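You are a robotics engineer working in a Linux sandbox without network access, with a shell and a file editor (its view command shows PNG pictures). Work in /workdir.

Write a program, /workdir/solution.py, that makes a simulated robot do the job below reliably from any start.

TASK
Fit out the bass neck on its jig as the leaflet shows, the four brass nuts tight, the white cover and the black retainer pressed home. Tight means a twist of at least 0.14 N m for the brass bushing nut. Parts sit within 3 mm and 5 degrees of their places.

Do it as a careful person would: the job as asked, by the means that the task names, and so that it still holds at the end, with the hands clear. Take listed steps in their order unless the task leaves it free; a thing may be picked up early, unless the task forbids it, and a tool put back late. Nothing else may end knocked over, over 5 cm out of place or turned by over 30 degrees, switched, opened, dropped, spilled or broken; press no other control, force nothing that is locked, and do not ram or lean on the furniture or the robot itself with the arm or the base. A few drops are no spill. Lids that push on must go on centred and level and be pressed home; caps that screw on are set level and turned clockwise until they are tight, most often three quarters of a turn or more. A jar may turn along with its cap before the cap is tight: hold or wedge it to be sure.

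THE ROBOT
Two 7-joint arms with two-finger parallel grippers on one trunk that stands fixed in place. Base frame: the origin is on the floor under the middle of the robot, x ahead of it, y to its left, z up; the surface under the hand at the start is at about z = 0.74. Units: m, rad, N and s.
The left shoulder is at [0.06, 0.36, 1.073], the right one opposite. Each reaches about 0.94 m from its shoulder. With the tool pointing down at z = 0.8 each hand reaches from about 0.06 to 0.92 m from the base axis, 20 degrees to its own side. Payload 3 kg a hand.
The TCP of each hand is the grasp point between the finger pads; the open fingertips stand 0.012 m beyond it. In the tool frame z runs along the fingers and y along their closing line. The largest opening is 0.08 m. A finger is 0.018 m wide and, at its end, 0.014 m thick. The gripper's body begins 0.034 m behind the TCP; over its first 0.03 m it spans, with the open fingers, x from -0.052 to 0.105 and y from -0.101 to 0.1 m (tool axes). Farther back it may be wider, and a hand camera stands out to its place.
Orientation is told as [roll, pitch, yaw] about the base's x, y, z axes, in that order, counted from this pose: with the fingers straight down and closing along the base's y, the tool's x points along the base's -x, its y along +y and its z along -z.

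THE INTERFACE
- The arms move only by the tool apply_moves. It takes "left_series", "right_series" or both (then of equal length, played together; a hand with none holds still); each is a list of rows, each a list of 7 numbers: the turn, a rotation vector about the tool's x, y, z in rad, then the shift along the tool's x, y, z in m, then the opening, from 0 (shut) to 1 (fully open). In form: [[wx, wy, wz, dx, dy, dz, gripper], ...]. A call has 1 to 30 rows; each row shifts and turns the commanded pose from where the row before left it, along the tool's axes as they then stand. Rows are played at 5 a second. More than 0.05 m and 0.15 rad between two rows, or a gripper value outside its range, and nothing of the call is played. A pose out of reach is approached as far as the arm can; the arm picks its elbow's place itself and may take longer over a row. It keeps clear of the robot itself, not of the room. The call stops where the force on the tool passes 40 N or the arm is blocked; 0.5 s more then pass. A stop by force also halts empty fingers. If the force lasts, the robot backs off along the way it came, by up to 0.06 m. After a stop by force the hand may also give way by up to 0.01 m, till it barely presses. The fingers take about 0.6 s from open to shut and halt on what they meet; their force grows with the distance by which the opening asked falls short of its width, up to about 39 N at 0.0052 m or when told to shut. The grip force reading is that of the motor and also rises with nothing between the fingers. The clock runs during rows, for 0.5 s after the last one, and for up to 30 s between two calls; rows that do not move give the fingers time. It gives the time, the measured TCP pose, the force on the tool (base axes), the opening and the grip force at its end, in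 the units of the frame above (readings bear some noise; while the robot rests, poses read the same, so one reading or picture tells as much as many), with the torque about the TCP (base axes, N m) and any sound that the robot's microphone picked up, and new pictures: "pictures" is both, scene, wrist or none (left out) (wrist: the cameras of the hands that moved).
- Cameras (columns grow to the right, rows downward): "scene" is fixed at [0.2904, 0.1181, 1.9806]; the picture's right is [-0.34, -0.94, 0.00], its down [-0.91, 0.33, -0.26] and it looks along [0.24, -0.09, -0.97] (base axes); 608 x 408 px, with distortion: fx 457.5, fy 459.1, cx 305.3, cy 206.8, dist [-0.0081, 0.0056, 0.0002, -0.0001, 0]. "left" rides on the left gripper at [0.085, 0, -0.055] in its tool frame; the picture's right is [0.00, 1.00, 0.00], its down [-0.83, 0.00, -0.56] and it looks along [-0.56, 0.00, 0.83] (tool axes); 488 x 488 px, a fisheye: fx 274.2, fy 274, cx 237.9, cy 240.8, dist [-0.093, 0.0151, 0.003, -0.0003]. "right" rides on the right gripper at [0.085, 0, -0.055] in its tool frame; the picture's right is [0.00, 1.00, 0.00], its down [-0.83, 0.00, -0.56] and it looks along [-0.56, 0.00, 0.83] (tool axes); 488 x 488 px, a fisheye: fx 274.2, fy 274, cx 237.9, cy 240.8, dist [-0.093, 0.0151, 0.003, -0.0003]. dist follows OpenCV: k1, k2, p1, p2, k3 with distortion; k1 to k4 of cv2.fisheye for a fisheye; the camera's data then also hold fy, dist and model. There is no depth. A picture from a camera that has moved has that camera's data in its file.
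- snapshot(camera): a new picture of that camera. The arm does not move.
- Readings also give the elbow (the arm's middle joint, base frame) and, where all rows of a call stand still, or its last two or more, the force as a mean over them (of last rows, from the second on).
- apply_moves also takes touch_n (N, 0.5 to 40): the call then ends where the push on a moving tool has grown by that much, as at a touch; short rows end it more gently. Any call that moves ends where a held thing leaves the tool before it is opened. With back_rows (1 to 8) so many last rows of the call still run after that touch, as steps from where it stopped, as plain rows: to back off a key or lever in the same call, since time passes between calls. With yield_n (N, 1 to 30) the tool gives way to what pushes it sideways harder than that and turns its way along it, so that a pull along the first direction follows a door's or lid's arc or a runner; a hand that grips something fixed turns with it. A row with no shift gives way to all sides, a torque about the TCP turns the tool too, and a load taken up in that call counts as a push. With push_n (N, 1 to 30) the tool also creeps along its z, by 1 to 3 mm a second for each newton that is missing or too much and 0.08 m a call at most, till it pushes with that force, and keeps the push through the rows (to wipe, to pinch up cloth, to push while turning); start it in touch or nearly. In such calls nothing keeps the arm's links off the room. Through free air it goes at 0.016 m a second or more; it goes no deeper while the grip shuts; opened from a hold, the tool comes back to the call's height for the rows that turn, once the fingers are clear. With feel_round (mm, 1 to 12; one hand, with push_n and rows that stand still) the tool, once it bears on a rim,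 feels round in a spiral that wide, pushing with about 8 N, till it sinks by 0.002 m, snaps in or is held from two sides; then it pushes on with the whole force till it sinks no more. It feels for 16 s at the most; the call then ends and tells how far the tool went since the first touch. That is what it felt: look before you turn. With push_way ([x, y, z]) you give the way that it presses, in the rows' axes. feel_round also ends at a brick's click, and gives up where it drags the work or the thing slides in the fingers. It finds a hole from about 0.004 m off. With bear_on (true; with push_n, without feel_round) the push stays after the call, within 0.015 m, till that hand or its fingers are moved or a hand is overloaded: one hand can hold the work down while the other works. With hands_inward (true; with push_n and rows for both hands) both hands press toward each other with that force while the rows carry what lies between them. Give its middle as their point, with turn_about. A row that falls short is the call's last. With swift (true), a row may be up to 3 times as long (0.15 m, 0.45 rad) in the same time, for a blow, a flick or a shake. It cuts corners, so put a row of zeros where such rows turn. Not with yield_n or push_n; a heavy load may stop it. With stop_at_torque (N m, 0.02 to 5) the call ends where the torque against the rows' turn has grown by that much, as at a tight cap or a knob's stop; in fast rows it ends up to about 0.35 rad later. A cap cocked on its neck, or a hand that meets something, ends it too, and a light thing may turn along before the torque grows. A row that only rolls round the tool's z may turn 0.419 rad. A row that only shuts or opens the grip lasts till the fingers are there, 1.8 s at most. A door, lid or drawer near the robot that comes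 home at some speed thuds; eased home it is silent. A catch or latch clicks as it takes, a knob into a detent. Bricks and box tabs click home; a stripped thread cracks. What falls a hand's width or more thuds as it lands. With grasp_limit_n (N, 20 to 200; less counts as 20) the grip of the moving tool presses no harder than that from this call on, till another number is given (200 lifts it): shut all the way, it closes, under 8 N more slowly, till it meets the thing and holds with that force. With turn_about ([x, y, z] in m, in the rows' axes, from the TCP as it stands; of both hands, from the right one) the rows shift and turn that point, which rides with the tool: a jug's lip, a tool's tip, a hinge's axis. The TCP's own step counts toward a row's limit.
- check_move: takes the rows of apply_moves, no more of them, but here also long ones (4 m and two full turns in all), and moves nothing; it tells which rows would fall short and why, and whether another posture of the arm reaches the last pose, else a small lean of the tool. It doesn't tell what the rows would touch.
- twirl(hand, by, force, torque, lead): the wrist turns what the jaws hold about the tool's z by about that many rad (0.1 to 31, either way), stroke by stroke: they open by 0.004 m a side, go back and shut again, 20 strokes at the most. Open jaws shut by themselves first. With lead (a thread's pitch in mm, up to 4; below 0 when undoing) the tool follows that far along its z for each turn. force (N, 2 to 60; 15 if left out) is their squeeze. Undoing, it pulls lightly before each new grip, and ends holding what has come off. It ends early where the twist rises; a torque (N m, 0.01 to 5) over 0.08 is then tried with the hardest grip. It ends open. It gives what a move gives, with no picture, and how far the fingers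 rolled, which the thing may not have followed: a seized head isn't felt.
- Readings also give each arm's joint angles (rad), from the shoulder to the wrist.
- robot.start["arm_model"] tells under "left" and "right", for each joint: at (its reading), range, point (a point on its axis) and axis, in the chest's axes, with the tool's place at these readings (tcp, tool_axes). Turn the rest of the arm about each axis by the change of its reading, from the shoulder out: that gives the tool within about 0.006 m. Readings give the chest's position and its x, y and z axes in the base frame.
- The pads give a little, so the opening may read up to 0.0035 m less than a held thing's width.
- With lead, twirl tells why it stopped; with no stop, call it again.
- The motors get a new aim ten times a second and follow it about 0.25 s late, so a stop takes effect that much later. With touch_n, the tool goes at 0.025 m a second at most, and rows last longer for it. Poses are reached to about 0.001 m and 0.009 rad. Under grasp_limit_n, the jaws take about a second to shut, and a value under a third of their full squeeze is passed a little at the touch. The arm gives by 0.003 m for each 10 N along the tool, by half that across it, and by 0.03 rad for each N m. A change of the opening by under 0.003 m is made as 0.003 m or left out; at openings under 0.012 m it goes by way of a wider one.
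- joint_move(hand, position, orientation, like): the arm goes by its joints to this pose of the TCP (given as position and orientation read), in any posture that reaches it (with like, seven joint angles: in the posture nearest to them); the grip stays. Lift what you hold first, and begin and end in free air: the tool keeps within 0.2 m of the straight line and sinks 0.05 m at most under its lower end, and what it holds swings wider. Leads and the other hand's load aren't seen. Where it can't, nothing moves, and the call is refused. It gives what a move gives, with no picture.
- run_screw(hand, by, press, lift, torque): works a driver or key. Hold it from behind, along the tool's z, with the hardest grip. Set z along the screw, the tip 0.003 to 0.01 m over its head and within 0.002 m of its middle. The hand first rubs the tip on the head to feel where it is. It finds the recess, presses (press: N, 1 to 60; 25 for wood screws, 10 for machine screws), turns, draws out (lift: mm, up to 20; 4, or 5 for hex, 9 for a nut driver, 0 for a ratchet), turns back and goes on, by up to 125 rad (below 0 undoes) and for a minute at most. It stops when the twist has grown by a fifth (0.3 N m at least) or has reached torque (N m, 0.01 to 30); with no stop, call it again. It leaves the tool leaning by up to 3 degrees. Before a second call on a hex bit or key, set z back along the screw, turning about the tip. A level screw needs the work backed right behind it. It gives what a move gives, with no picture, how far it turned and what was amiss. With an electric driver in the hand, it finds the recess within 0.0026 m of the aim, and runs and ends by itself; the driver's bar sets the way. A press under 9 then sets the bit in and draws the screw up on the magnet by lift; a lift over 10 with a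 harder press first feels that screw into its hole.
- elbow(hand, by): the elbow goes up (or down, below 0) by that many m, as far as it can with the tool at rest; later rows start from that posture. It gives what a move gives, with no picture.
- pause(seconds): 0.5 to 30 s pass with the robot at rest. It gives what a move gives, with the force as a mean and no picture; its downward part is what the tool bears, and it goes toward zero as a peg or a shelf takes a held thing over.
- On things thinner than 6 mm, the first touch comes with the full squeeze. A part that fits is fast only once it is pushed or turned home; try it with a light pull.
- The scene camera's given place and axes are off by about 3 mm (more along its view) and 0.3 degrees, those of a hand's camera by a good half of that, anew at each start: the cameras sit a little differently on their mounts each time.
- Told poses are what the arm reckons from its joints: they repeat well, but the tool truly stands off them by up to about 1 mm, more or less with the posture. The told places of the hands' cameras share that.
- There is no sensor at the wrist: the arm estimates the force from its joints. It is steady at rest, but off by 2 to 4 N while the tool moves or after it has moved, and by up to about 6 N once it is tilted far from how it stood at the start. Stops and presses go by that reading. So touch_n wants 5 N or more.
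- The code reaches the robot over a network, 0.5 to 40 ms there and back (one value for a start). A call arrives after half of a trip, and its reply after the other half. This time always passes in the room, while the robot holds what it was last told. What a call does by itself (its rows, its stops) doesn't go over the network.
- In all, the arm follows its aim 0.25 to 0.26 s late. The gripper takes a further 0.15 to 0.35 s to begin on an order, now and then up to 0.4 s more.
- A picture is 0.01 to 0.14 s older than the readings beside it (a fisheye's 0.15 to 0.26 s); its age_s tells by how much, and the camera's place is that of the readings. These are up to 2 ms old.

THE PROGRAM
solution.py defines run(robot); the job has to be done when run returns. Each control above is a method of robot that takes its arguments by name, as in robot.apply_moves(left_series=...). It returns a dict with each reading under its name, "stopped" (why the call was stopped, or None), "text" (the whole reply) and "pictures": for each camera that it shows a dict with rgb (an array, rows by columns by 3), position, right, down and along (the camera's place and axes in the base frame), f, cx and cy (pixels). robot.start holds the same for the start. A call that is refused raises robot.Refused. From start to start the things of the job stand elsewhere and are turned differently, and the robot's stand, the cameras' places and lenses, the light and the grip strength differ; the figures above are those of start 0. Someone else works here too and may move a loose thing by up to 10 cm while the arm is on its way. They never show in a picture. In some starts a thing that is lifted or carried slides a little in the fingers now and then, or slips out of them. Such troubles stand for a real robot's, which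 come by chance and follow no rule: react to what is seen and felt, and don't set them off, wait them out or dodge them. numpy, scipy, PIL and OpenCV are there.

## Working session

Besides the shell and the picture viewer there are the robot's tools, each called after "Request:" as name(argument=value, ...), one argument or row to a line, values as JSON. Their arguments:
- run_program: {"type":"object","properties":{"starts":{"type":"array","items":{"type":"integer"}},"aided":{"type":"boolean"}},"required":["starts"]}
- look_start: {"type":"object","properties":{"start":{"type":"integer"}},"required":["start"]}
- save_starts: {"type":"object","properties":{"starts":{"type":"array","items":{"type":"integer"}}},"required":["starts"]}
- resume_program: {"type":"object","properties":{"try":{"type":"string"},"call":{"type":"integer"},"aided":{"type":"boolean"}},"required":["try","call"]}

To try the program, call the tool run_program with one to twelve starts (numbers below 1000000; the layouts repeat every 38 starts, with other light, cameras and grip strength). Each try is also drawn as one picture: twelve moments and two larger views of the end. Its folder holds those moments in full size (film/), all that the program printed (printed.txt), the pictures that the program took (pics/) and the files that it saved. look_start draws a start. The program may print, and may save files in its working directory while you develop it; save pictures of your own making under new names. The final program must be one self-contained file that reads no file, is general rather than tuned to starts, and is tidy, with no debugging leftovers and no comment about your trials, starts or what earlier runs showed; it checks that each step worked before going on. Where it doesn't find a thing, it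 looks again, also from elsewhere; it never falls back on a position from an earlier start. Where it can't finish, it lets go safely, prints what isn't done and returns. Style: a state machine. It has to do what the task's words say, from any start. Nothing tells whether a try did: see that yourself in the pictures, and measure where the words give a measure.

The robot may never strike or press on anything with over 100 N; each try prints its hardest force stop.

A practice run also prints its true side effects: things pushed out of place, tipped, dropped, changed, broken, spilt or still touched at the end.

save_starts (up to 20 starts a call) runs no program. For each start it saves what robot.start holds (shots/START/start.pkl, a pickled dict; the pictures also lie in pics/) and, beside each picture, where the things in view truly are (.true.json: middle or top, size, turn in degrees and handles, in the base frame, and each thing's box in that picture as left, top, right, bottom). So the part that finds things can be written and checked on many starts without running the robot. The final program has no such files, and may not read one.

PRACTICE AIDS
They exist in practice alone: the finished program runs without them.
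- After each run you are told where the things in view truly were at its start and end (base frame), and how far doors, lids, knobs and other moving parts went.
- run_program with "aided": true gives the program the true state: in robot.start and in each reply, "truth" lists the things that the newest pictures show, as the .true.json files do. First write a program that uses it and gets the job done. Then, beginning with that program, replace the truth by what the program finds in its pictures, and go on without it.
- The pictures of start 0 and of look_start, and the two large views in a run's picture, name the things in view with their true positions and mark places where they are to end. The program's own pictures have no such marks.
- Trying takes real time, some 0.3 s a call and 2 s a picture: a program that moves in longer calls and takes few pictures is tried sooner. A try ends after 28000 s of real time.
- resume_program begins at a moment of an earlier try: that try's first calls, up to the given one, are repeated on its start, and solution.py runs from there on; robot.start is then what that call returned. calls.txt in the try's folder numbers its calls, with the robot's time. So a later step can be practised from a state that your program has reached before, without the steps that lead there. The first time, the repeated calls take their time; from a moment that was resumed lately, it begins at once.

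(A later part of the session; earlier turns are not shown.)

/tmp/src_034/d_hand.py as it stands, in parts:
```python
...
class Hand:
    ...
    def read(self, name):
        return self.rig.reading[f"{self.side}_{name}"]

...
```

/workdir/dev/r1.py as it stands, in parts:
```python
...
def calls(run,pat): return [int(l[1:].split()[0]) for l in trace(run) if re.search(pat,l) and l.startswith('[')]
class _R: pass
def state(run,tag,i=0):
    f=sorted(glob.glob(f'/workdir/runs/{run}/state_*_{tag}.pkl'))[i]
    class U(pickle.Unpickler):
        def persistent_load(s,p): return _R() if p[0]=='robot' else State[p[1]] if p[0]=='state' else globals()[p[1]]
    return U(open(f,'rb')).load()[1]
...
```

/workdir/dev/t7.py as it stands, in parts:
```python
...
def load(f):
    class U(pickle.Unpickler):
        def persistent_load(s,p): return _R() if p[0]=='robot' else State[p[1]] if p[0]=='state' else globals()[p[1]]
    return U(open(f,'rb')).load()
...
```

View /tmp/end_034.png

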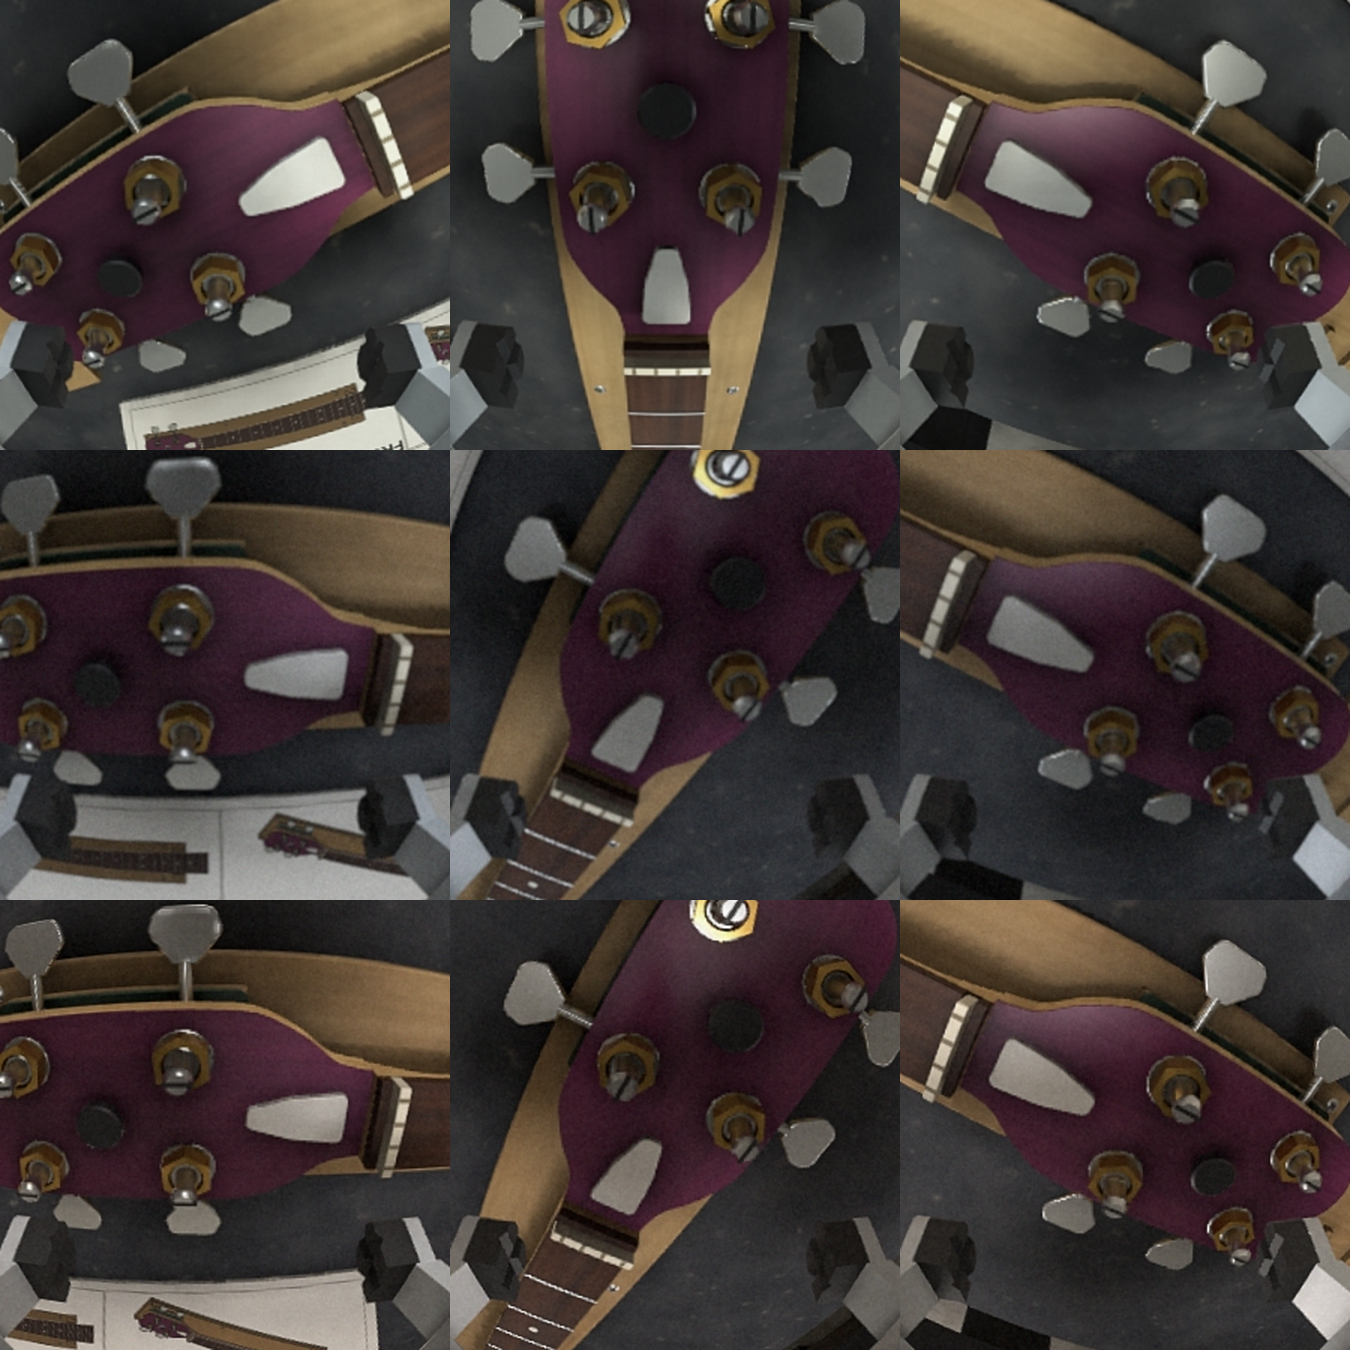

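View /workdir/runs/034_start205/film.png

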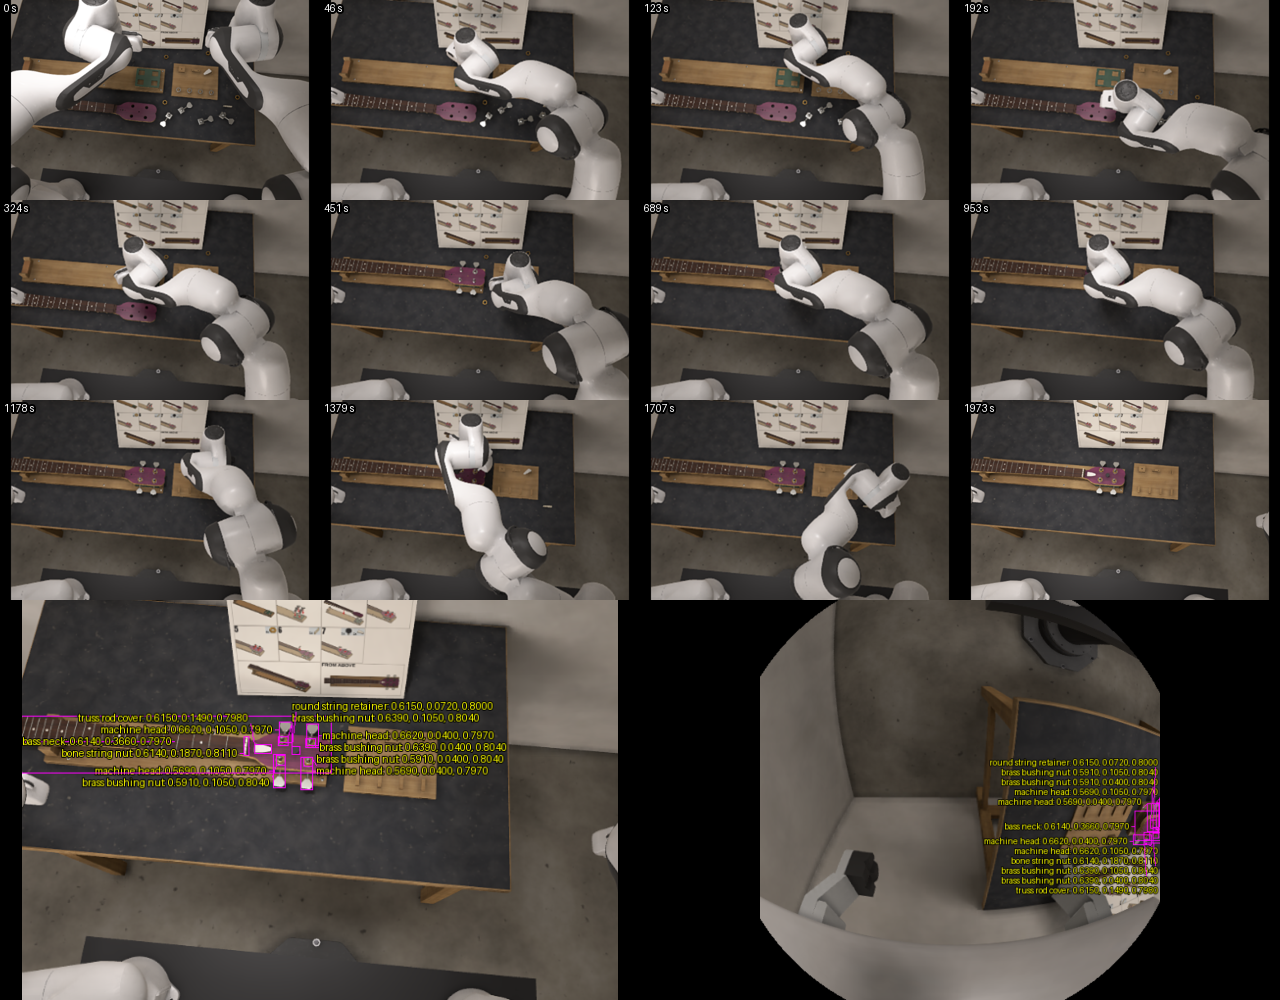

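```bash
cd /workdir; python3 - <<'E'
import glob,re,json
T={int(l.split()[0]):float(l.split()[1]) for l in open('runs/034_start205/calls.txt') if l[0].isdigit()}
fs=sorted(glob.glob('runs/034_start205/pics/*.json'), key=lambda f:int(re.findall(r'(\d+)_\w+\.json',f)[0]))
print(len(fs), fs[0], fs[-1], max(T))
print(open(fs[-1]).read()[:600])
for f in fs:
    n=int(re.findall(r'(\d+)_\w+\.json',f)[0]); j=json.load(open(f))
    if n>560: print(f.split('/')[-1], T.get(n), [round(x,3) for x in j['position']], [round(x,2) for x in j['along']])
E
```

```text
251 runs/034_start205/pics/000_left.json runs/034_start205/pics/996_right.json 937
{"position": [0.6806, 0.1573, 0.9397], "right": [0.4982, -0.867, 0.0046], "down": [-0.7633, -0.4361, 0.4767], "along": [-0.4113, -0.2409, -0.8791], "f": 274.2, "cx": 237.9, "cy": 240.8, "fy": 274.0, "dist": [-0.093, 0.0151, 0.003, -0.0003], "model": "fisheye", "age_s": 0.242}
603_right.json 1162.0 [0.577, 0.022, 0.912] [0.09, 0.55, -0.83]
605_right.json 1173.3 [0.61, 0.074, 0.956] [-0.12, 0.22, -0.97]
608_right.json 1178.3 [0.556, 0.168, 0.942] [0.23, -0.42, -0.88]
610_right.json 1181.8 [0.539, 0.118, 0.939] [0.48, 0.01, -0.88]
612_right.json 1193.5 [0.654, 0.052, 0.939] [-0.24, 0.41, -0.88]
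614_right.json 1197.8 [0.681, 0.157, 0.94] [-0.41, -0.24, -0.88]
616_right.json 1201.2 [0.406, -0.113, 0.865] [0.56, -0.02, -0.83]
619_right.json 1216.5 [0.387, -0.116, 0.953] [0.48, 0.0, -0.88]
621_right.json 1220.4 [0.545, -0.207, 0.953] [-0.24, 0.41, -0.88]
623_right.json 1224.7 [0.583, -0.064, 0.954] [-0.41, -0.24, -0.88]
625_right.json 1229.1 [0.575, -0.208, 0.901] [-0.21, 0.12, -0.97]
627_right.json 1232.6 [0.543, -0.296, 0.86] [-0.0, 0.72, -0.7]
629_right.json 1236.5 [0.508, -0.127, 0.887] [0.24, -0.41, -0.88]
632_right.json 1242.3 [0.538, 0.119, 0.939] [0.47, -0.0, -0.88]
634_right.json 1245.8 [0.653, 0.053, 0.938] [-0.24, 0.41, -0.88]
636_right.json 1257.5 [0.68, 0.157, 0.94] [-0.41, -0.24, -0.88]
638_right.json 1261.8 [0.458, -0.18, 0.861] [0.56, 0.01, -0.83]
645_right.json 1281.3 [0.44, -0.181, 0.954] [0.48, 0.01, -0.88]
647_right.json 1290.6 [0.597, -0.271, 0.953] [-0.24, 0.41, -0.88]
649_right.json 1294.9 [0.634, -0.128, 0.954] [-0.41, -0.24, -0.88]
651_right.json 1298.4 [0.615, -0.18, 0.885] [-0.48, -0.0, -0.88]
653_right.json 1302.6 [0.507, -0.243, 0.885] [0.24, 0.41, -0.88]
655_right.json 1306.9 [0.508, -0.118, 0.886] [0.24, -0.41, -0.88]
657_right.json 1310.4 [0.616, -0.174, 0.886] [0.42, -0.24, -0.88]
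660_right.json 1329.8 [0.678, -0.281, 0.886] [0.0, 0.48, -0.88]
662_right.json 1334.1 [0.749, -0.21, 0.886] [-0.48, 0.0, -0.88]
664_right.json 1337.3 [0.617, -0.093, 0.887] [-0.48, -0.0, -0.88]
666_right.json 1341.6 [0.51, -0.156, 0.886] [0.23, 0.42, -0.88]
668_right.json 1348.1 [0.483, -0.058, 0.886] [0.41, -0.23, -0.88]
670_right.json 1355.6 [0.515, -0.203, 0.9] [0.21, -0.12, -0.97]
672_right.json 1359.9 [0.547, -0.329, 0.859] [0.0, 0.71, -0.7]
674_right.json 1364.2 [0.62, -0.222, 0.885] [-0.48, -0.0, -0.88]
676_right.json 1374.9 [0.693, 0.118, 0.939] [-0.48, 0.0, -0.88]
678_right.json 1379.2 [0.578, 0.053, 0.939] [0.24, 0.41, -0.88]
680_right.json 1386.3 [0.549, 0.157, 0.939] [0.42, -0.24, -0.88]
682_right.json 1397.2 [0.458, -0.169, 0.954] [0.41, -0.23, -0.88]
685_right.json 1404.8 [0.548, -0.327, 0.953] [0.0, 0.48, -0.88]
687_right.json 1409.1 [0.653, -0.221, 0.953] [-0.48, 0.0, -0.88]
689_right.json 1419.5 [0.617, -0.1, 0.877] [-0.48, 0.0, -0.88]
691_right.json 1423.8 [0.51, -0.163, 0.878] [0.24, 0.42, -0.88]
693_right.json 1431.0 [0.483, -0.066, 0.877] [0.41, -0.24, -0.88]
695_right.json 1435.1 [0.482, -0.15, 0.886] [0.42, -0.24, -0.88]
697_right.json 1439.4 [0.545, -0.257, 0.885] [-0.01, 0.48, -0.88]
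699_right.json 1442.9 [0.616, -0.187, 0.885] [-0.47, 0.0, -0.88]
701_right.json 1452.7 [0.741, -0.245, 0.885] [-0.42, 0.24, -0.88]
703_right.json 1457.0 [0.616, -0.246, 0.886] [0.42, 0.24, -0.88]
705_right.json 1460.5 [0.643, -0.148, 0.886] [0.24, -0.42, -0.88]
707_right.json 1469.4 [0.394, -0.255, 0.954] [0.41, -0.23, -0.88]
709_right.json 1473.7 [0.485, -0.411, 0.954] [-0.0, 0.47, -0.88]
712_right.json 1493.6 [0.591, -0.306, 0.953] [-0.47, -0.0, -0.88]
715_right.json 1501.3 [0.574, -0.347, 0.876] [-0.41, 0.24, -0.88]
717_right.json 1505.2 [0.451, -0.347, 0.877] [0.42, 0.24, -0.88]
719_right.json 1519.5 [0.618, -0.243, 0.882] [0.41, 0.24, -0.88]
721_right.json 1524.8 [0.743, -0.244, 0.883] [-0.41, 0.24, -0.88]
723_right.json 1527.7 [0.645, -0.146, 0.883] [0.24, -0.41, -0.88]
725_right.json 1531.9 [0.394, -0.025, 0.954] [0.41, -0.24, -0.88]
727_right.json 1533.7 [0.485, -0.182, 0.954] [-0.0, 0.48, -0.88]
729_right.json 1536.2 [0.576, -0.024, 0.954] [-0.41, -0.24, -0.88]
731_right.json 1538.5 [0.637, -0.006, 0.952] [-0.0, 0.47, -0.88]
734_right.json 1550.6 [0.574, 0.102, 0.952] [0.42, -0.24, -0.88]
736_right.json 1553.5 [0.699, 0.102, 0.952] [-0.41, -0.23, -0.88]
738_right.json 1559.5 [0.587, 0.078, 0.906] [-0.25, -0.0, -0.97]
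740_right.json 1564.8 [0.478, 0.077, 0.893] [0.47, -0.0, -0.88]
742_right.json 1568.2 [0.549, -0.067, 0.902] [0.01, 0.71, -0.7]
744_right.json 1573.3 [0.661, -0.002, 0.934] [-0.0, 0.48, -0.88]
746_right.json 1577.7 [0.599, 0.106, 0.935] [0.41, -0.24, -0.88]
748_right.json 1581.2 [0.725, 0.106, 0.934] [-0.41, -0.24, -0.88]
750_right.json 1585.6 [0.806, -0.359, 0.952] [-0.42, 0.24, -0.88]
752_right.json 1587.6 [0.624, -0.359, 0.954] [0.41, 0.24, -0.88]
754_right.json 1590.2 [0.663, -0.216, 0.953] [0.24, -0.41, -0.88]
757_right.json 1596.7 [0.656, -0.136, 0.88] [0.42, -0.24, -0.88]
759_right.json 1600.3 [0.719, -0.244, 0.879] [0.0, 0.48, -0.88]
761_right.json 1607.4 [0.791, -0.172, 0.88] [-0.48, 0.0, -0.88]
763_right.json 1612.7 [0.821, -0.077, 0.954] [-0.48, 0.0, -0.88]
765_right.json 1617.5 [0.663, -0.167, 0.954] [0.24, 0.41, -0.88]
767_right.json 1621.8 [0.663, 0.014, 0.954] [0.24, -0.41, -0.88]
770_right.json 1629.7 [0.588, 0.019, 0.899] [-0.25, -0.0, -0.97]
772_right.json 1634.2 [0.454, 0.018, 0.932] [0.47, 0.0, -0.88]
774_right.json 1637.3 [0.55, -0.126, 0.894] [0.0, 0.72, -0.7]
776_right.json 1641.6 [0.824, -0.082, 0.893] [-0.22, 0.12, -0.97]
778_right.json 1644.5 [0.719, -0.19, 0.89] [0.36, 0.62, -0.7]
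780_right.json 1654.9 [0.685, -0.064, 0.854] [0.72, 0.0, -0.7]
783_right.json 1660.0 [0.687, -0.075, 0.834] [0.77, 0.05, -0.63]
790_right.json 1685.4 [0.843, -0.096, 0.974] [-0.21, 0.12, -0.97]
792_right.json 1688.6 [0.638, -0.068, 0.915] [0.71, -0.0, -0.7]
794_right.json 1692.9 [0.717, -0.204, 0.914] [0.36, 0.62, -0.7]
796_right.json 1696.4 [0.827, -0.086, 0.897] [-0.21, 0.12, -0.97]
798_right.json 1706.9 [0.722, -0.195, 0.894] [0.36, 0.62, -0.7]
800_right.json 1711.2 [0.668, 0.004, 0.893] [0.62, -0.36, -0.7]
802_right.json 1715.5 [0.538, 0.118, 0.939] [0.48, 0.0, -0.88]
804_right.json 1723.7 [0.653, 0.052, 0.939] [-0.24, 0.41, -0.88]
806_right.json 1725.5 [0.681, 0.157, 0.94] [-0.41, -0.24, -0.88]
808_right.json 1728.5 [0.813, -0.066, 0.89] [0.02, -0.01, -1.0]
811_right.json 1732.1 [0.842, -0.096, 0.973] [-0.22, 0.12, -0.97]
813_right.json 1737.4 [0.718, -0.205, 0.914] [0.36, 0.62, -0.7]
815_right.json 1741.3 [0.638, -0.068, 0.914] [0.72, -0.0, -0.7]
817_right.json 1748.0 [0.689, -0.069, 0.857] [0.72, 0.0, -0.7]
819_right.json 1758.5 [0.828, -0.087, 0.896] [-0.21, 0.12, -0.97]
822_right.json 1766.5 [0.723, -0.194, 0.892] [0.36, 0.62, -0.7]
824_right.json 1770.5 [0.616, 0.042, 0.941] [0.0, 0.48, -0.88]
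826_right.json 1774.8 [0.549, 0.156, 0.942] [0.41, -0.24, -0.88]
828_right.json 1779.1 [0.681, 0.157, 0.939] [-0.41, -0.24, -0.88]
830_right.json 1782.9 [0.816, -0.064, 0.891] [-0.0, -0.02, -1.0]
833_right.json 1790.0 [0.842, -0.096, 0.973] [-0.21, 0.12, -0.97]
835_right.json 1795.0 [0.717, -0.205, 0.913] [0.36, 0.62, -0.7]
837_right.json 1796.8 [0.638, -0.068, 0.913] [0.72, 0.0, -0.7]
839_right.json 1798.8 [0.609, -0.207, 0.885] [0.48, 0.0, -0.88]
841_right.json 1800.7 [0.717, -0.269, 0.884] [-0.24, 0.41, -0.88]
843_right.json 1806.1 [0.626, -0.114, 0.859] [0.35, -0.62, -0.7]
845_right.json 1808.5 [0.539, 0.118, 0.939] [0.48, -0.0, -0.88]
847_right.json 1811.2 [0.654, 0.052, 0.939] [-0.24, 0.41, -0.88]
849_right.json 1813.9 [0.682, 0.156, 0.94] [-0.41, -0.23, -0.88]
851_right.json 1816.4 [0.771, -0.26, 0.953] [-0.42, 0.24, -0.88]
853_right.json 1817.9 [0.59, -0.26, 0.954] [0.41, 0.24, -0.88]
855_right.json 1820.3 [0.628, -0.115, 0.954] [0.24, -0.41, -0.88]
858_right.json 1828.5 [0.486, -0.242, 0.892] [0.24, -0.41, -0.88]
860_right.json 1830.3 [0.486, -0.365, 0.892] [0.24, 0.42, -0.88]
862_right.json 1832.6 [0.594, -0.304, 0.892] [-0.48, 0.0, -0.88]
864_right.json 1837.2 [0.436, -0.304, 0.868] [0.56, -0.01, -0.83]
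871_right.json 1846.0 [0.468, -0.304, 0.973] [0.24, -0.0, -0.97]
873_right.json 1849.6 [0.612, -0.356, 0.953] [-0.41, 0.24, -0.88]
875_right.json 1853.5 [0.442, -0.44, 0.914] [0.36, 0.61, -0.7]
879_right.json 1859.4 [0.739, -0.245, 0.884] [-0.41, 0.24, -0.88]
881_right.json 1863.8 [0.642, -0.148, 0.885] [0.24, -0.41, -0.88]
883_right.json 1867.4 [0.482, -0.251, 0.878] [0.23, -0.41, -0.88]
885_right.json 1869.6 [0.481, -0.374, 0.877] [0.24, 0.41, -0.88]
887_right.json 1872.2 [0.589, -0.312, 0.877] [-0.48, -0.0, -0.88]
889_right.json 1876.8 [0.691, 0.118, 0.94] [-0.48, -0.0, -0.88]
891_right.json 1879.6 [0.577, 0.052, 0.94] [0.24, 0.42, -0.88]
893_right.json 1881.0 [0.549, 0.157, 0.94] [0.42, -0.23, -0.88]
895_right.json 1883.5 [0.52, -0.404, 0.851] [-0.02, 0.63, -0.77]
904_right.json 1902.7 [0.526, 0.188, 0.911] [0.64, 0.0, -0.77]
916_right.json 1920.2 [0.523, 0.187, 0.914] [0.64, -0.0, -0.77]
919_left.json 1939.4 [0.626, 0.134, 0.862] [0.54, 0.15, -0.83]
925_left.json 1949.2 [0.593, 0.154, 0.913] [0.15, -0.54, -0.83]
934_left.json 1963.2 [0.593, 0.152, 0.914] [0.15, -0.53, -0.84]
940_left.json None [0.53, 0.071, 0.909] [0.56, -0.0, -0.83]
943_right.json None [0.626, -0.253, 0.879] [0.31, 0.25, -0.92]
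949_right.json None [0.459, -0.035, 0.822] [-0.4, 0.7, -0.58]
956_right.json None [0.47, -0.035, 0.82] [-0.47, 0.67, -0.57]
960_right.json None [0.426, 0.022, 0.889] [-0.12, 0.21, -0.97]
962_right.json None [0.315, 0.001, 0.85] [0.62, 0.36, -0.7]
964_right.json None [0.345, 0.013, 0.857] [0.47, 0.31, -0.83]
970_right.json None [0.615, 0.075, 0.906] [0.0, 0.56, -0.83]
983_right.json None [0.615, 0.074, 0.905] [-0.01, 0.56, -0.83]
990_right.json None [0.53, 0.148, 0.897] [0.57, 0.0, -0.82]
992_right.json None [0.539, 0.118, 0.94] [0.47, -0.0, -0.88]
994_right.json None [0.654, 0.052, 0.939] [-0.24, 0.42, -0.88]
996_right.json None [0.681, 0.157, 0.94] [-0.41, -0.24, -0.88]
```

```bash
cd /workdir; python3 - <<'E'
from PIL import Image, ImageDraw
ns=[616,619,621,625,638,645,647,651,707,715,776,780,783,808,817,830,843,858,864,871]
im=Image.new('RGB',(5*320,4*320))
for i,n in enumerate(ns):
    p=Image.open(f'runs/034_start205/pics/{n}_right.png').convert('RGB').crop((44,44,444,444)).resize((320,320),Image.LANCZOS)
    ImageDraw.Draw(p).text((4,4),str(n),fill=(255,255,0)); im.paste(p,(320*(i%5),320*(i//5)))
im.save('/tmp/bone205.png')
E
```

```text
(no output)
```

View /tmp/bone205.png

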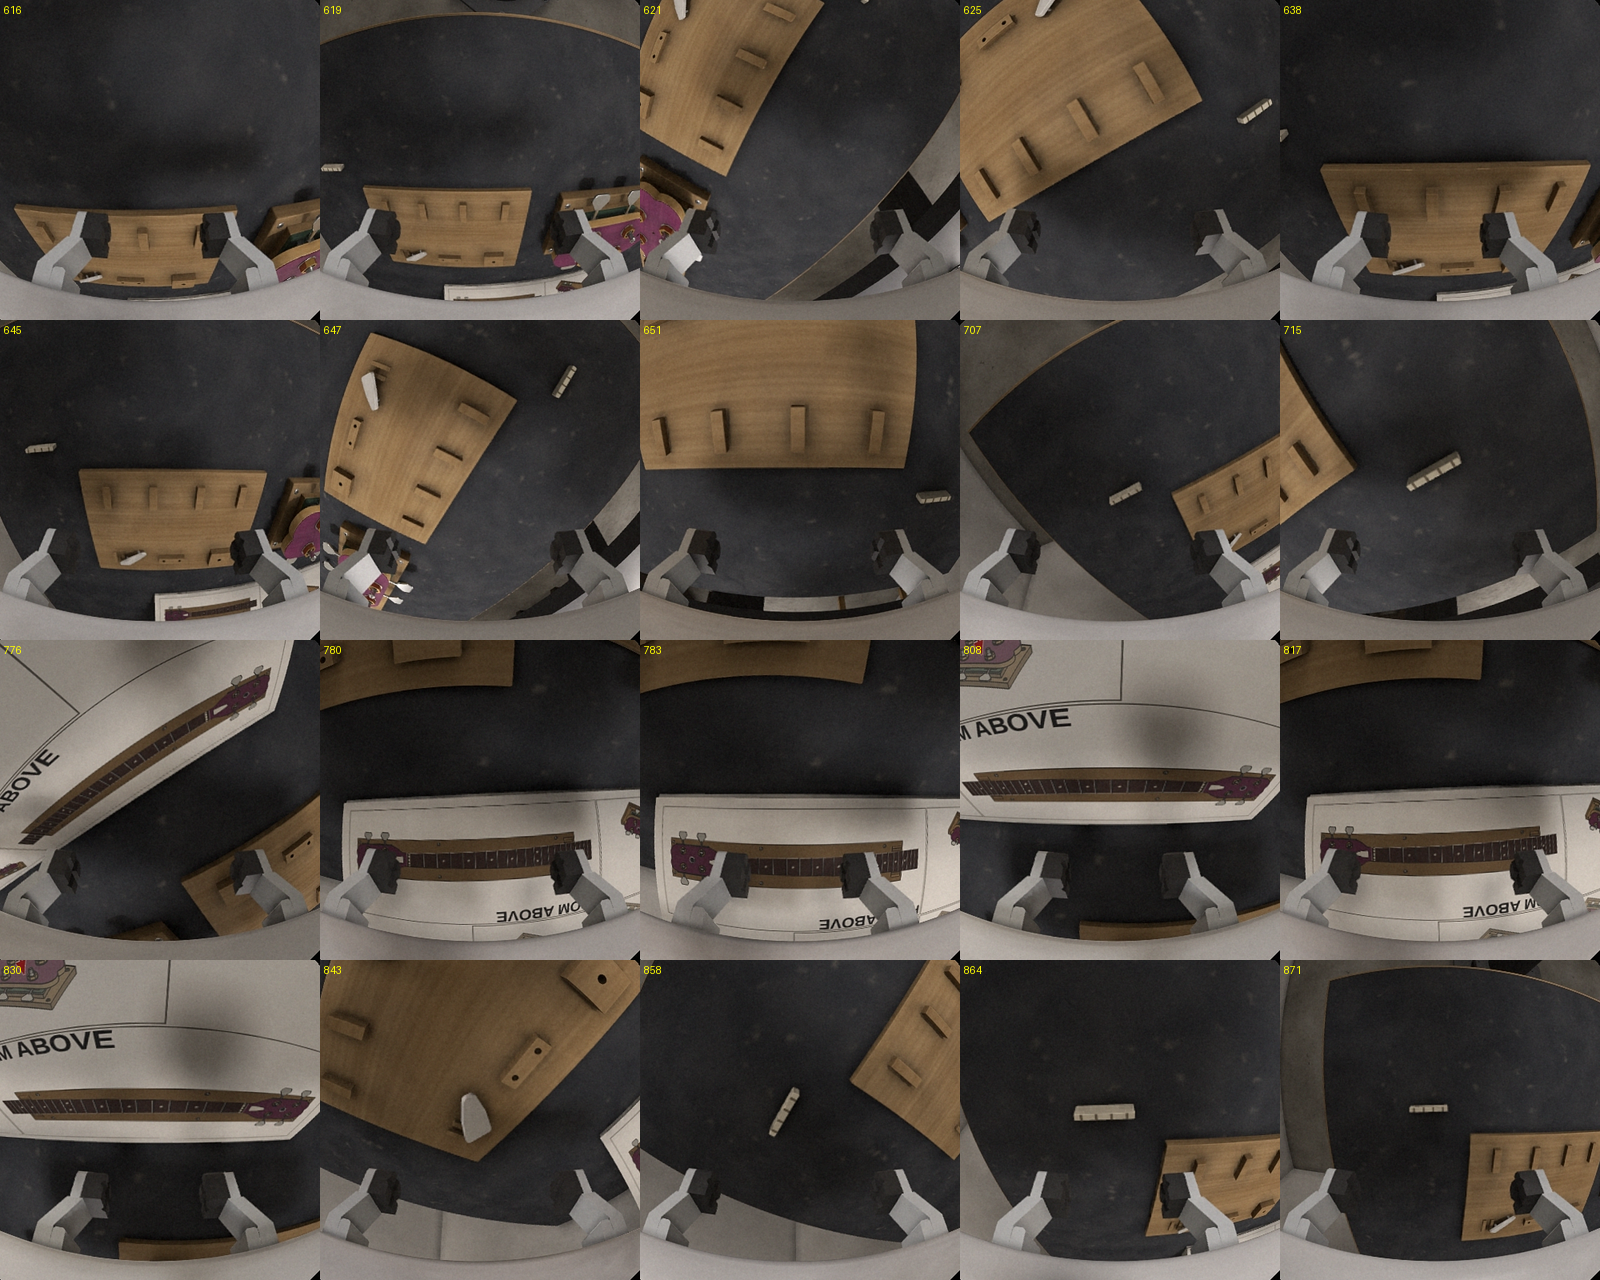

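```bash
cd /workdir; cat src/f_finder.py
```

```text
# ---------------------------------------------------------------- finding the loose parts

def spread_directions(count):
    height, angle = 1 - (2 * np.arange(count) + 1) / count, np.arange(count) * math.pi * (3 - math.sqrt(5))
    return np.c_[np.sqrt(1 - height ** 2) * np.cos(angle), np.sqrt(1 - height ** 2) * np.sin(angle), height]


SIGHT_LINES = spread_directions(300)
LEANS = [turn(angle * np.array([math.cos(way), math.sin(way), 0])) for angle, count in ((0.3, 8), (0.6, 12))
         for way in np.arange(count) * 2 * math.pi / count]


class Kind:
    """A sort of loose part.

    rests are its directions that may point up when it lies still, period is the turn about its axis (degrees) after
    which it looks the same, lightness and warmth are the ranges of its tones.
    """

    def __init__(self, name, shape, count, rests, period, lightness, warmth):
        self.name, self.shape, self.count, self.period = name, shape, count, period
        self.rests, self.lightness, self.warmth = unit(np.array(rests, float)), lightness, warmth
        self.filling = shape.filling(150)

    def outlines(self):
        """For each line of sight, an even choice of the edge points that show."""
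        seen = [self.shape.seen_from(self.shape.middle + 0.2 * way) for way in SIGHT_LINES]
        return np.array([index[np.linspace(0, len(index) - 1, 48).astype(int)] for index in seen])

    @functools.cache
    def attitudes(self, leaning):
        """The axes that the part may have on level ground, or also leaning on something."""
        found = []
        for up in self.rests:
            axial = abs(up[2]) > 0.99
            for yaw in np.radians(np.arange(0, self.period if axial else 360, 10)):
                axes = turn(UP * yaw) @ turn_onto(up, UP)
                found += [axes] + [lean @ axes for lean in LEANS if leaning and axial]
        return np.array(found)

    def any_attitudes(self):
        """An even choice of all the axes that the part can have."""
        tilts = np.radians(range(0, 181, 10))
        ups = spread_directions(100) if self.period > 10 else np.c_[np.sin(tilts), 0 * tilts, np.cos(tilts)]
        return np.array([turn(UP * yaw) @ turn_onto(up, UP) for up in ups for yaw in np.radians(range(0, 360, 15))])

    def nearest_rest(self, place):
        return max(self.rests, key=lambda up: up @ place[2, :3])

    def rests_level(self, place):
        """Whether the part's pose is one that it may have on level ground."""
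        return bool(np.abs(np.abs(self.rests[:, 2]) - abs(place[2, 2])).min() < 1e-4)


HEADS = Kind("machine head", MACHINE_HEAD, 4, [UP, (0, 1, -0.22), (0, -1, -0.22), (1, 0, -0.19), (-0.62, 0, -0.78)], 360,
             (0.1, 1.1), (-0.15, 0.28))
WASHERS = Kind("washer", WASHER, 4, [UP], 10, (0.1, 1.3), (-0.15, 0.45))
NUTS = Kind("brass nut", NUT, 4, [UP, (1, 0, 0)], 60, (-0.8, 1.5), (0.5, 1.5))
BONES = Kind("bone nut", BONE, 1, [UP, (0, 1, 0)], 180, (0.4, 1.6), (0.0, 0.35))
RETAINERS = Kind("retainer", RETAINER, 1, [UP, -UP, (0.89, 0, 0.455)], 10, (-1.2, 0.35), (-0.15, 0.3))
COVERS = Kind("cover", COVER, 1, [UP, -UP, (0, 0.6, 1), (0, -0.6, 1)], 360, (0.4, 1.7), (-0.1, 0.3))
KINDS = (HEADS, COVERS, BONES, NUTS, WASHERS, RETAINERS)

Sighting = collections.namedtuple("Sighting", "kind place score")
SURE, LIKELY = 0.62, 0.42


def peaks(plan, values, least):
    """The places where the values are highest for 12 mm around, the highest first."""
    top = (values > least) & (values >= cv2.dilate(values, plan.disc(12 * MM)))
    return list(plan.flat[top][np.argsort(-values[top])])


def odd_spots(plan, pictures, terrain):
    """Places whose tones differ from those of the surface that should lie there."""
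    level, surface = terrain.at(plan.flat), terrain.surface[terrain.cells(plan.flat)]
    even = cv2.morphologyEx(level, cv2.MORPH_GRADIENT, plan.disc(2 * MM)) < 1 * MM
    total, weights = np.zeros((2,) + level.shape, np.float32)
    for picture in pictures:
        tones, weight = plan.tones(picture, level, terrain)
        for sort in range(CLUTTER):
            mask = (weight > 0) & even & (surface == sort)
            if mask.sum() > 100:
                rest = (tones - np.median(tones[mask], 0)) / [0.3, 0.12, 0.06]
                for width in (25 * MM, 12 * MM):
                    plain = mask / (1 + (rest ** 2).sum(2)) ** 2
                    layers = np.dstack([rest * plain[..., None], plain]).astype(np.float32)
                    sums = cv2.GaussianBlur(layers, (0, 0), width / plan.cell)
                    rest -= sums[..., :3] / (sums[..., 3:] + 0.02)
                total += mask * weight * np.minimum(np.linalg.norm(rest, axis=2), 2.5)
                weights += mask * weight
    total, weights = (cv2.GaussianBlur(one, (0, 0), 4 * MM / plan.cell) for one in (total, weights))
    return peaks(plan, total / (weights + 0.15), 0.5)


def round_spots(plan, pictures, terrain):
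    """Places above which a faint circle like the head of a standing retainer shows."""
    size = round(12 * MM / plan.cell)
    x, y = np.mgrid[-size:size + 1, -size:size + 1] * plan.cell
    ring = np.exp(-((np.hypot(x, y) - 9.4 * MM) / (0.7 * plan.cell)) ** 2)
    kernels = [ring * wave(2 * np.arctan2(y, x)) / ring.sum() for wave in (np.cos, np.sin)]
    found = []
    for level in (TABLE, BOARD_TOP):
        total, weights = 0, 0
        for picture in pictures:
            tones, weight = plan.tones(picture, level + 19.5 * MM, terrain)
            along, across = np.gradient(tones[..., 0])
            trust = cv2.erode(weight.astype(np.float32), np.ones((3, 3))) / (along ** 2 + across ** 2 + 0.025 ** 2)
            for wave, kernel in zip((along ** 2 - across ** 2, 2 * along * across), kernels):
                total = total + cv2.filter2D(wave * trust, -1, kernel)
            weights = weights + cv2.filter2D(weight, -1, ring / ring.sum())
        there = (np.abs(terrain.at(plan.flat) - level) < 2 * MM) & (terrain.surface[terrain.cells(plan.flat)] != CLUTTER)
        found.append(there * total / (weights + 0.5))
    return peaks(plan, np.max(found, 0).astype(np.float32), 0.1)


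def levels_near(terrain, spot, radius):
    """The heights of the surfaces round the spot, the widest first."""
    around = terrain.at(spot[:2] + radius * np.mgrid[-1:1:9j, -1:1:9j].reshape(2, -1).T)
    levels, counts = np.unique(around.round(4), return_counts=True)
    return levels[np.argsort(-counts)]


def slid(kind, middles, axes, span, pictures):
    """Slides the part sideways, in each attitude, to where its edges lie best on those of the pictures: scores, middles."""
    shape, steps = kind.shape, np.arange(-span, span + MM, max(2 * MM, span / 10))
    offsets = np.array([(x, y, 0) for x in steps for y in steps])
    score, amid = np.zeros((len(axes), len(offsets)), np.int32), np.median(middles, 0)
    for picture in pictures:
        index = kind.outlines[(np.einsum("oji,oj->oi", axes, picture.eye - middles) @ SIGHT_LINES.T).argmax(1)]
        points = (shape.points[index] - shape.middle) @ axes.transpose(0, 2, 1) + middles[:, None]
        pixels = picture.project(points)
        along = picture.project(points + 0.1 * MM * shape.ways[index] @ axes.transpose(0, 2, 1)) - pixels
        normal = np.rint(np.arctan2(along[..., 1], along[..., 0]) * 8 / math.pi + 4).astype(int) % 8
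        _, rows, columns = picture.edge_maps.shape
        cells = (normal * rows * columns + np.rint(pixels) @ [1, columns]).astype(np.int32)
        shifts = (np.rint(picture.project(amid + offsets) - picture.project(amid)) @ [1, columns]).astype(np.int32)
        for column in cells.T:
            score += picture.edge_maps.take(column[:, None] + shifts, mode="clip")
    return score.max(1) / (255 * len(pictures) * kind.outlines.shape[1]), middles + offsets[score.argmax(1)]


def guesses(kind, spot, pictures, terrain, anyhow):
    """Poses near the spot at which the part's edges would lie well on those of the pictures, the best first.

    With anyhow the part may have any attitude, and the best of a coarse choice are varied to find better ones.
    """
    shape, found, chance = kind.shape, [], np.random.default_rng(0)
    levels = levels_near(terrain, spot, 1.3 * shape.radius)
    in_pocket = kind is HEADS and np.isclose(levels_near(terrain, spot, 15 * MM), POCKET_FLOOR).any()
    levels = [POCKET_FLOOR, PLATE_TOP] if in_pocket else levels
    for level in levels[:2]:
        axes = kind.any_attitudes if anyhow else kind.attitudes(in_pocket if kind is HEADS else len(levels) > 1)
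        middles = np.r_[spot[:2], level] - ((shape.corners - shape.middle) @ axes[:, 2].T).min(0)[:, None] * UP
        scores, middles = slid(kind, middles, axes, np.clip(0.75 * shape.radius, 12 * MM, 30 * MM), pictures)
        for spread, count in ((0.12, 80), (0.06, 30)) if anyhow else ():
            best = np.repeat(np.argsort(-scores)[:count], 25)
            axes = turn(chance.normal(0, spread, (len(best), 3))) @ axes[best]
            middles = middles[best] + chance.normal(0, 20 * MM * spread, (len(best), 1)) * UP
            scores, middles = slid(kind, middles, axes, 4 * MM, pictures)
        found += zip(scores, middles, axes)
    found.sort(key=lambda one: -one[0])
    least = max(0.18, 0.75 * found[0][0])
    return [pose(middle - one @ shape.middle, one) for score, middle, one in found[:300] if score > least]


def floors_round(points, terrain, margin):
    return np.array([terrain.under(points + [x, y, 0]) for x in (-margin, margin) for y in (-margin, margin)])


def sunk(kind, place, terrain):
    """How deep the part would reach into what lies under it."""
    points = apply(place, kind.shape.points)
    return (floors_round(points, terrain, 2.5 * MM).min(0) - points[:, 2]).max()


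def overhang(kind, place, terrain):
    """How far the part's weight would lie beyond the points at which it touches what lies under it."""
    points = apply(place, kind.shape.points)
    touching = points[points[:, 2] < floors_round(points, terrain, 1.5 * MM).max(0) + 2.5 * MM]
    return ((touching - apply(place, kind.filling).mean(0))[:, :2] @ disc(2, sides=12).T).min(0, initial=1).max()


def is_propped(kind, place, terrain):
    """Whether the part has something to lean on."""
    floors = floors_round(apply(place, kind.shape.points), terrain, 3 * MM)
    return floors.max() > floors.min() + MM


def could_stay(kind, place, terrain):
    """Whether the part is about in an attitude that it may have on level ground, or else has something to lean on."""
    points = apply(place, kind.shape.points)
    resting = np.abs(np.arccos(np.abs(kind.rests[:, 2])) - math.acos(min(abs(place[2, 2]), 1))).min() < 0.25
    return resting or floors_round(points, terrain, 3 * MM).max() > points[:, 2].min() + 2.5 * MM


def middle_of(kind, place):
    return apply(place, kind.shape.middle)


def standing(kind, spot, axes, level=TABLE):
    """The pose with these axes in which such a part touches that level, its middle over the spot."""
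    return pose([*(spot[:2] - (axes @ kind.shape.middle)[:2]), level - (kind.shape.corners @ axes[2]).min()], axes)


def settled(kind, place, terrain):
    """The pose into which the part would settle if it has nothing to lean on there."""
    if is_propped(kind, place, terrain):
        return place
    axes, middle = turn_onto(place[:3, :3] @ kind.nearest_rest(place), UP) @ place[:3, :3], middle_of(kind, place)
    return standing(kind, middle, axes, terrain.under(middle))


def is_level(place):
    return bool(abs(place[2, 2]) > 0.9999)


def tones_on(kind, place, pictures):
    """The tones that the pictures have where the part would be."""
    points = apply(place, kind.filling)
    return np.vstack([picture.sample(picture.project(points), picture.tones)[picture.shows(points)] for picture in pictures])


def tones_fit(kind, place, pictures):
    """Whether the part's own tones show at that place. No part is pink like the headstock or green like the plate."""
    tones = tones_on(kind, place, pictures)
    if len(tones) < 10:
        return False
    (dim, bright), (_, warmth, greenness) = np.percentile(tones[:, 0], (40, 85)), np.median(tones, 0)
    if not -0.08 < greenness < (0.25 if kind is NUTS else 0.075):
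        return False
    return bright > kind.lightness[0] and dim < kind.lightness[1] and kind.warmth[0] < warmth < kind.warmth[1]


def groove_depth(place, pictures):
    """How much darker the places of the bone nut's grooves are than the rest of that face; middling if it is hidden."""
    points = apply(place, np.array([[(x + beside, 0, 11.2) for x in (-15, -5, 5, 15)] for beside in (0, -2.5, 2.5)]) * MM)
    facing = [picture for picture in pictures if unit(picture.eye - place[:3, 3]) @ place[:3, 2] > 0.25]
    light = [picture.sample(picture.project(points), picture.tones)[..., 0] for picture in facing]
    return np.mean([np.median(one[1:].mean(0) - one[0]) for one in light]) if light else 0.07


def refine(kind, guess, pictures, terrain, level):
    """The sighting that a guess leads to, with the part kept on level ground at its height or left free."""
    loose = slack(2.5, 0.1, 0, 6) if level else slack(2.5, 1.5, 8, 8)
    place = fit(kind.shape, guess, pictures, loose, (5, 3, 2, 2) + (2, 1.5) * (not level), terrain).place
    checks = [fit(kind.shape, place, [picture], slack(0.2, 0.2), (1.5,), terrain) for picture in pictures]
    whole = [len(kind.shape.seen_from(apply(inverse(place), picture.eye))) for picture in pictures]
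    weights = np.minimum([one.count for one in checks] / np.maximum(0.7 * np.array(whole), 40), 1)
    if kind is WASHERS:
        weights *= [min(2 * abs(unit(picture.eye - place[:3, 3]) @ place[:3, 2]), 1) for picture in pictures]
    score = (weights @ [one.support for one in checks] + 0.1) / (weights.sum() + 0.4)
    score -= 0 if level else 0.11 if kind is WASHERS else 0.05
    score -= 0.06 * max(sunk(kind, place, terrain) / MM - 2.5, 0)
    score -= 0.04 * np.clip(overhang(kind, place, terrain) / MM - 1, 0, 3)
    return Sighting(kind, place, score * (could_stay(kind, place, terrain) and tones_fit(kind, place, pictures)))


def best_pictures(pictures, spot, terrain, count):
    """Those of the pictures that show the surroundings of the spot best."""
    points = np.r_[spot[:2], 0] + np.array([[0, 0, 0], [1, 1, 0], [1, -1, 0], [-1, 1, 0], [-1, -1, 0]]) * 8 * MM
    points[:, 2] = terrain.at(points) + 8 * MM
    ranked = []
    for picture in pictures:
        shown = (picture.shows(points) & ~terrain.hides(points, picture.eye)).mean()
        way = picture.eye - points[0]
        if shown > 0.5 and np.linalg.norm(way) < 0.5 and way[2] > 0:
            ranked.append((np.linalg.norm(way) / shown / unit(way)[2] ** 0.5, picture))
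    return [picture for _, picture in sorted(ranked, key=lambda pair: pair[0])[:count]]


def identify(kind, spot, pictures, terrain, thorough, former=None):
    """The best sighting of such a part near the spot; its score is 0 where there is none.

    If thorough, it is looked for in any attitude. former is a pose that it may still have.
    """
    views, found = best_pictures(pictures, spot, terrain, 4), [Sighting(kind, None, 0.0)]
    for anyhow in (False, True) if thorough else (False,):
        if not views or max(one.score for one in found) > SURE:
            break
        tried = {True: [], False: []}
        for guess in guesses(kind, spot, views, terrain, anyhow):
            resting = kind.rests_level(guess)
            uneven = len(levels_near(terrain, middle_of(kind, guess), kind.shape.radius)) > 1
            for level in [True] * resting + [False] * (uneven or not resting):
                if len(tried[level]) < 3 - level and all(gap(guess, other)[1] > 0.4 for other in tried[level]):
                    if sunk(kind, guess, terrain) < 5 * MM:
                        tried[level].append(guess)
                        found += [refine(kind, guess, views, terrain, level)] if tones_fit(kind, guess, views) else []
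    if views and former is not None and max(one.score for one in found) < SURE:
        found.append(refine(kind, former, views, terrain, kind.rests_level(former)))
    best = max(found, key=lambda one: one.score)
    if best.score > 0 and not kind.rests_level(best.place) and not is_propped(kind, best.place, terrain):
        resting = refine(kind, settled(kind, best.place, terrain), views, terrain, True)
        best = resting if resting.score > max(best.score - 0.1, LIKELY) else best
    if kind is BONES and best.score > 0:
        rolled = best.place @ pose([0, 0, 11.2 * MM], turn([math.pi, 0, 0]))
        return best._replace(place=max(best.place, rolled, key=lambda place: groove_depth(place, views)))
    return best


def find_parts(wanted, plan, pictures, terrain, last_seen, thorough):
    """Sightings of the wanted numbers of parts, on that part of the bench or where such a part was last seen.

    At so many of the oddest spots as thorough tells, parts are looked for in any attitude.
    """
    spots, found, terrain = odd_spots(plan, pictures, terrain)[:45], [], copy.deepcopy(terrain)

    def taken(points):
        return terrain.surface[terrain.cells(points)] == CLUTTER

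    def accept(one, least):
        if one.score > least and sunk(one.kind, one.place, terrain) < 5 * MM:
            points = apply(one.place, one.kind.filling)
            if np.mean(taken(points) & ~terrain.is_roofed(points)) < 0.2:
                found.append(one)
                terrain.add(one.kind.shape, one.place)

    for kind in filter(wanted.get, KINDS):
        enough, sightings = len(found) + wanted[kind], []
        circles = round_spots(plan, pictures, terrain)[:8] if kind is RETAINERS else []
        looks = [(middle_of(kind, last_seen[kind]), False, last_seen[kind])] if kind in last_seen else []
        looks += [(spot, False, None) for spot in circles + spots] + [(spot, True, None) for spot in spots[:thorough]]
        for spot, closely, former in looks:
            if len(found) < enough and (former is not None or not taken(spot)):
                sightings.append(identify(kind, spot, pictures, terrain, closely, former))
                accept(sightings[-1], SURE)
        for one in sorted(sightings, key=lambda one: -one.score):
            if len(found) < enough:
                accept(one, LIKELY)
    return found
```

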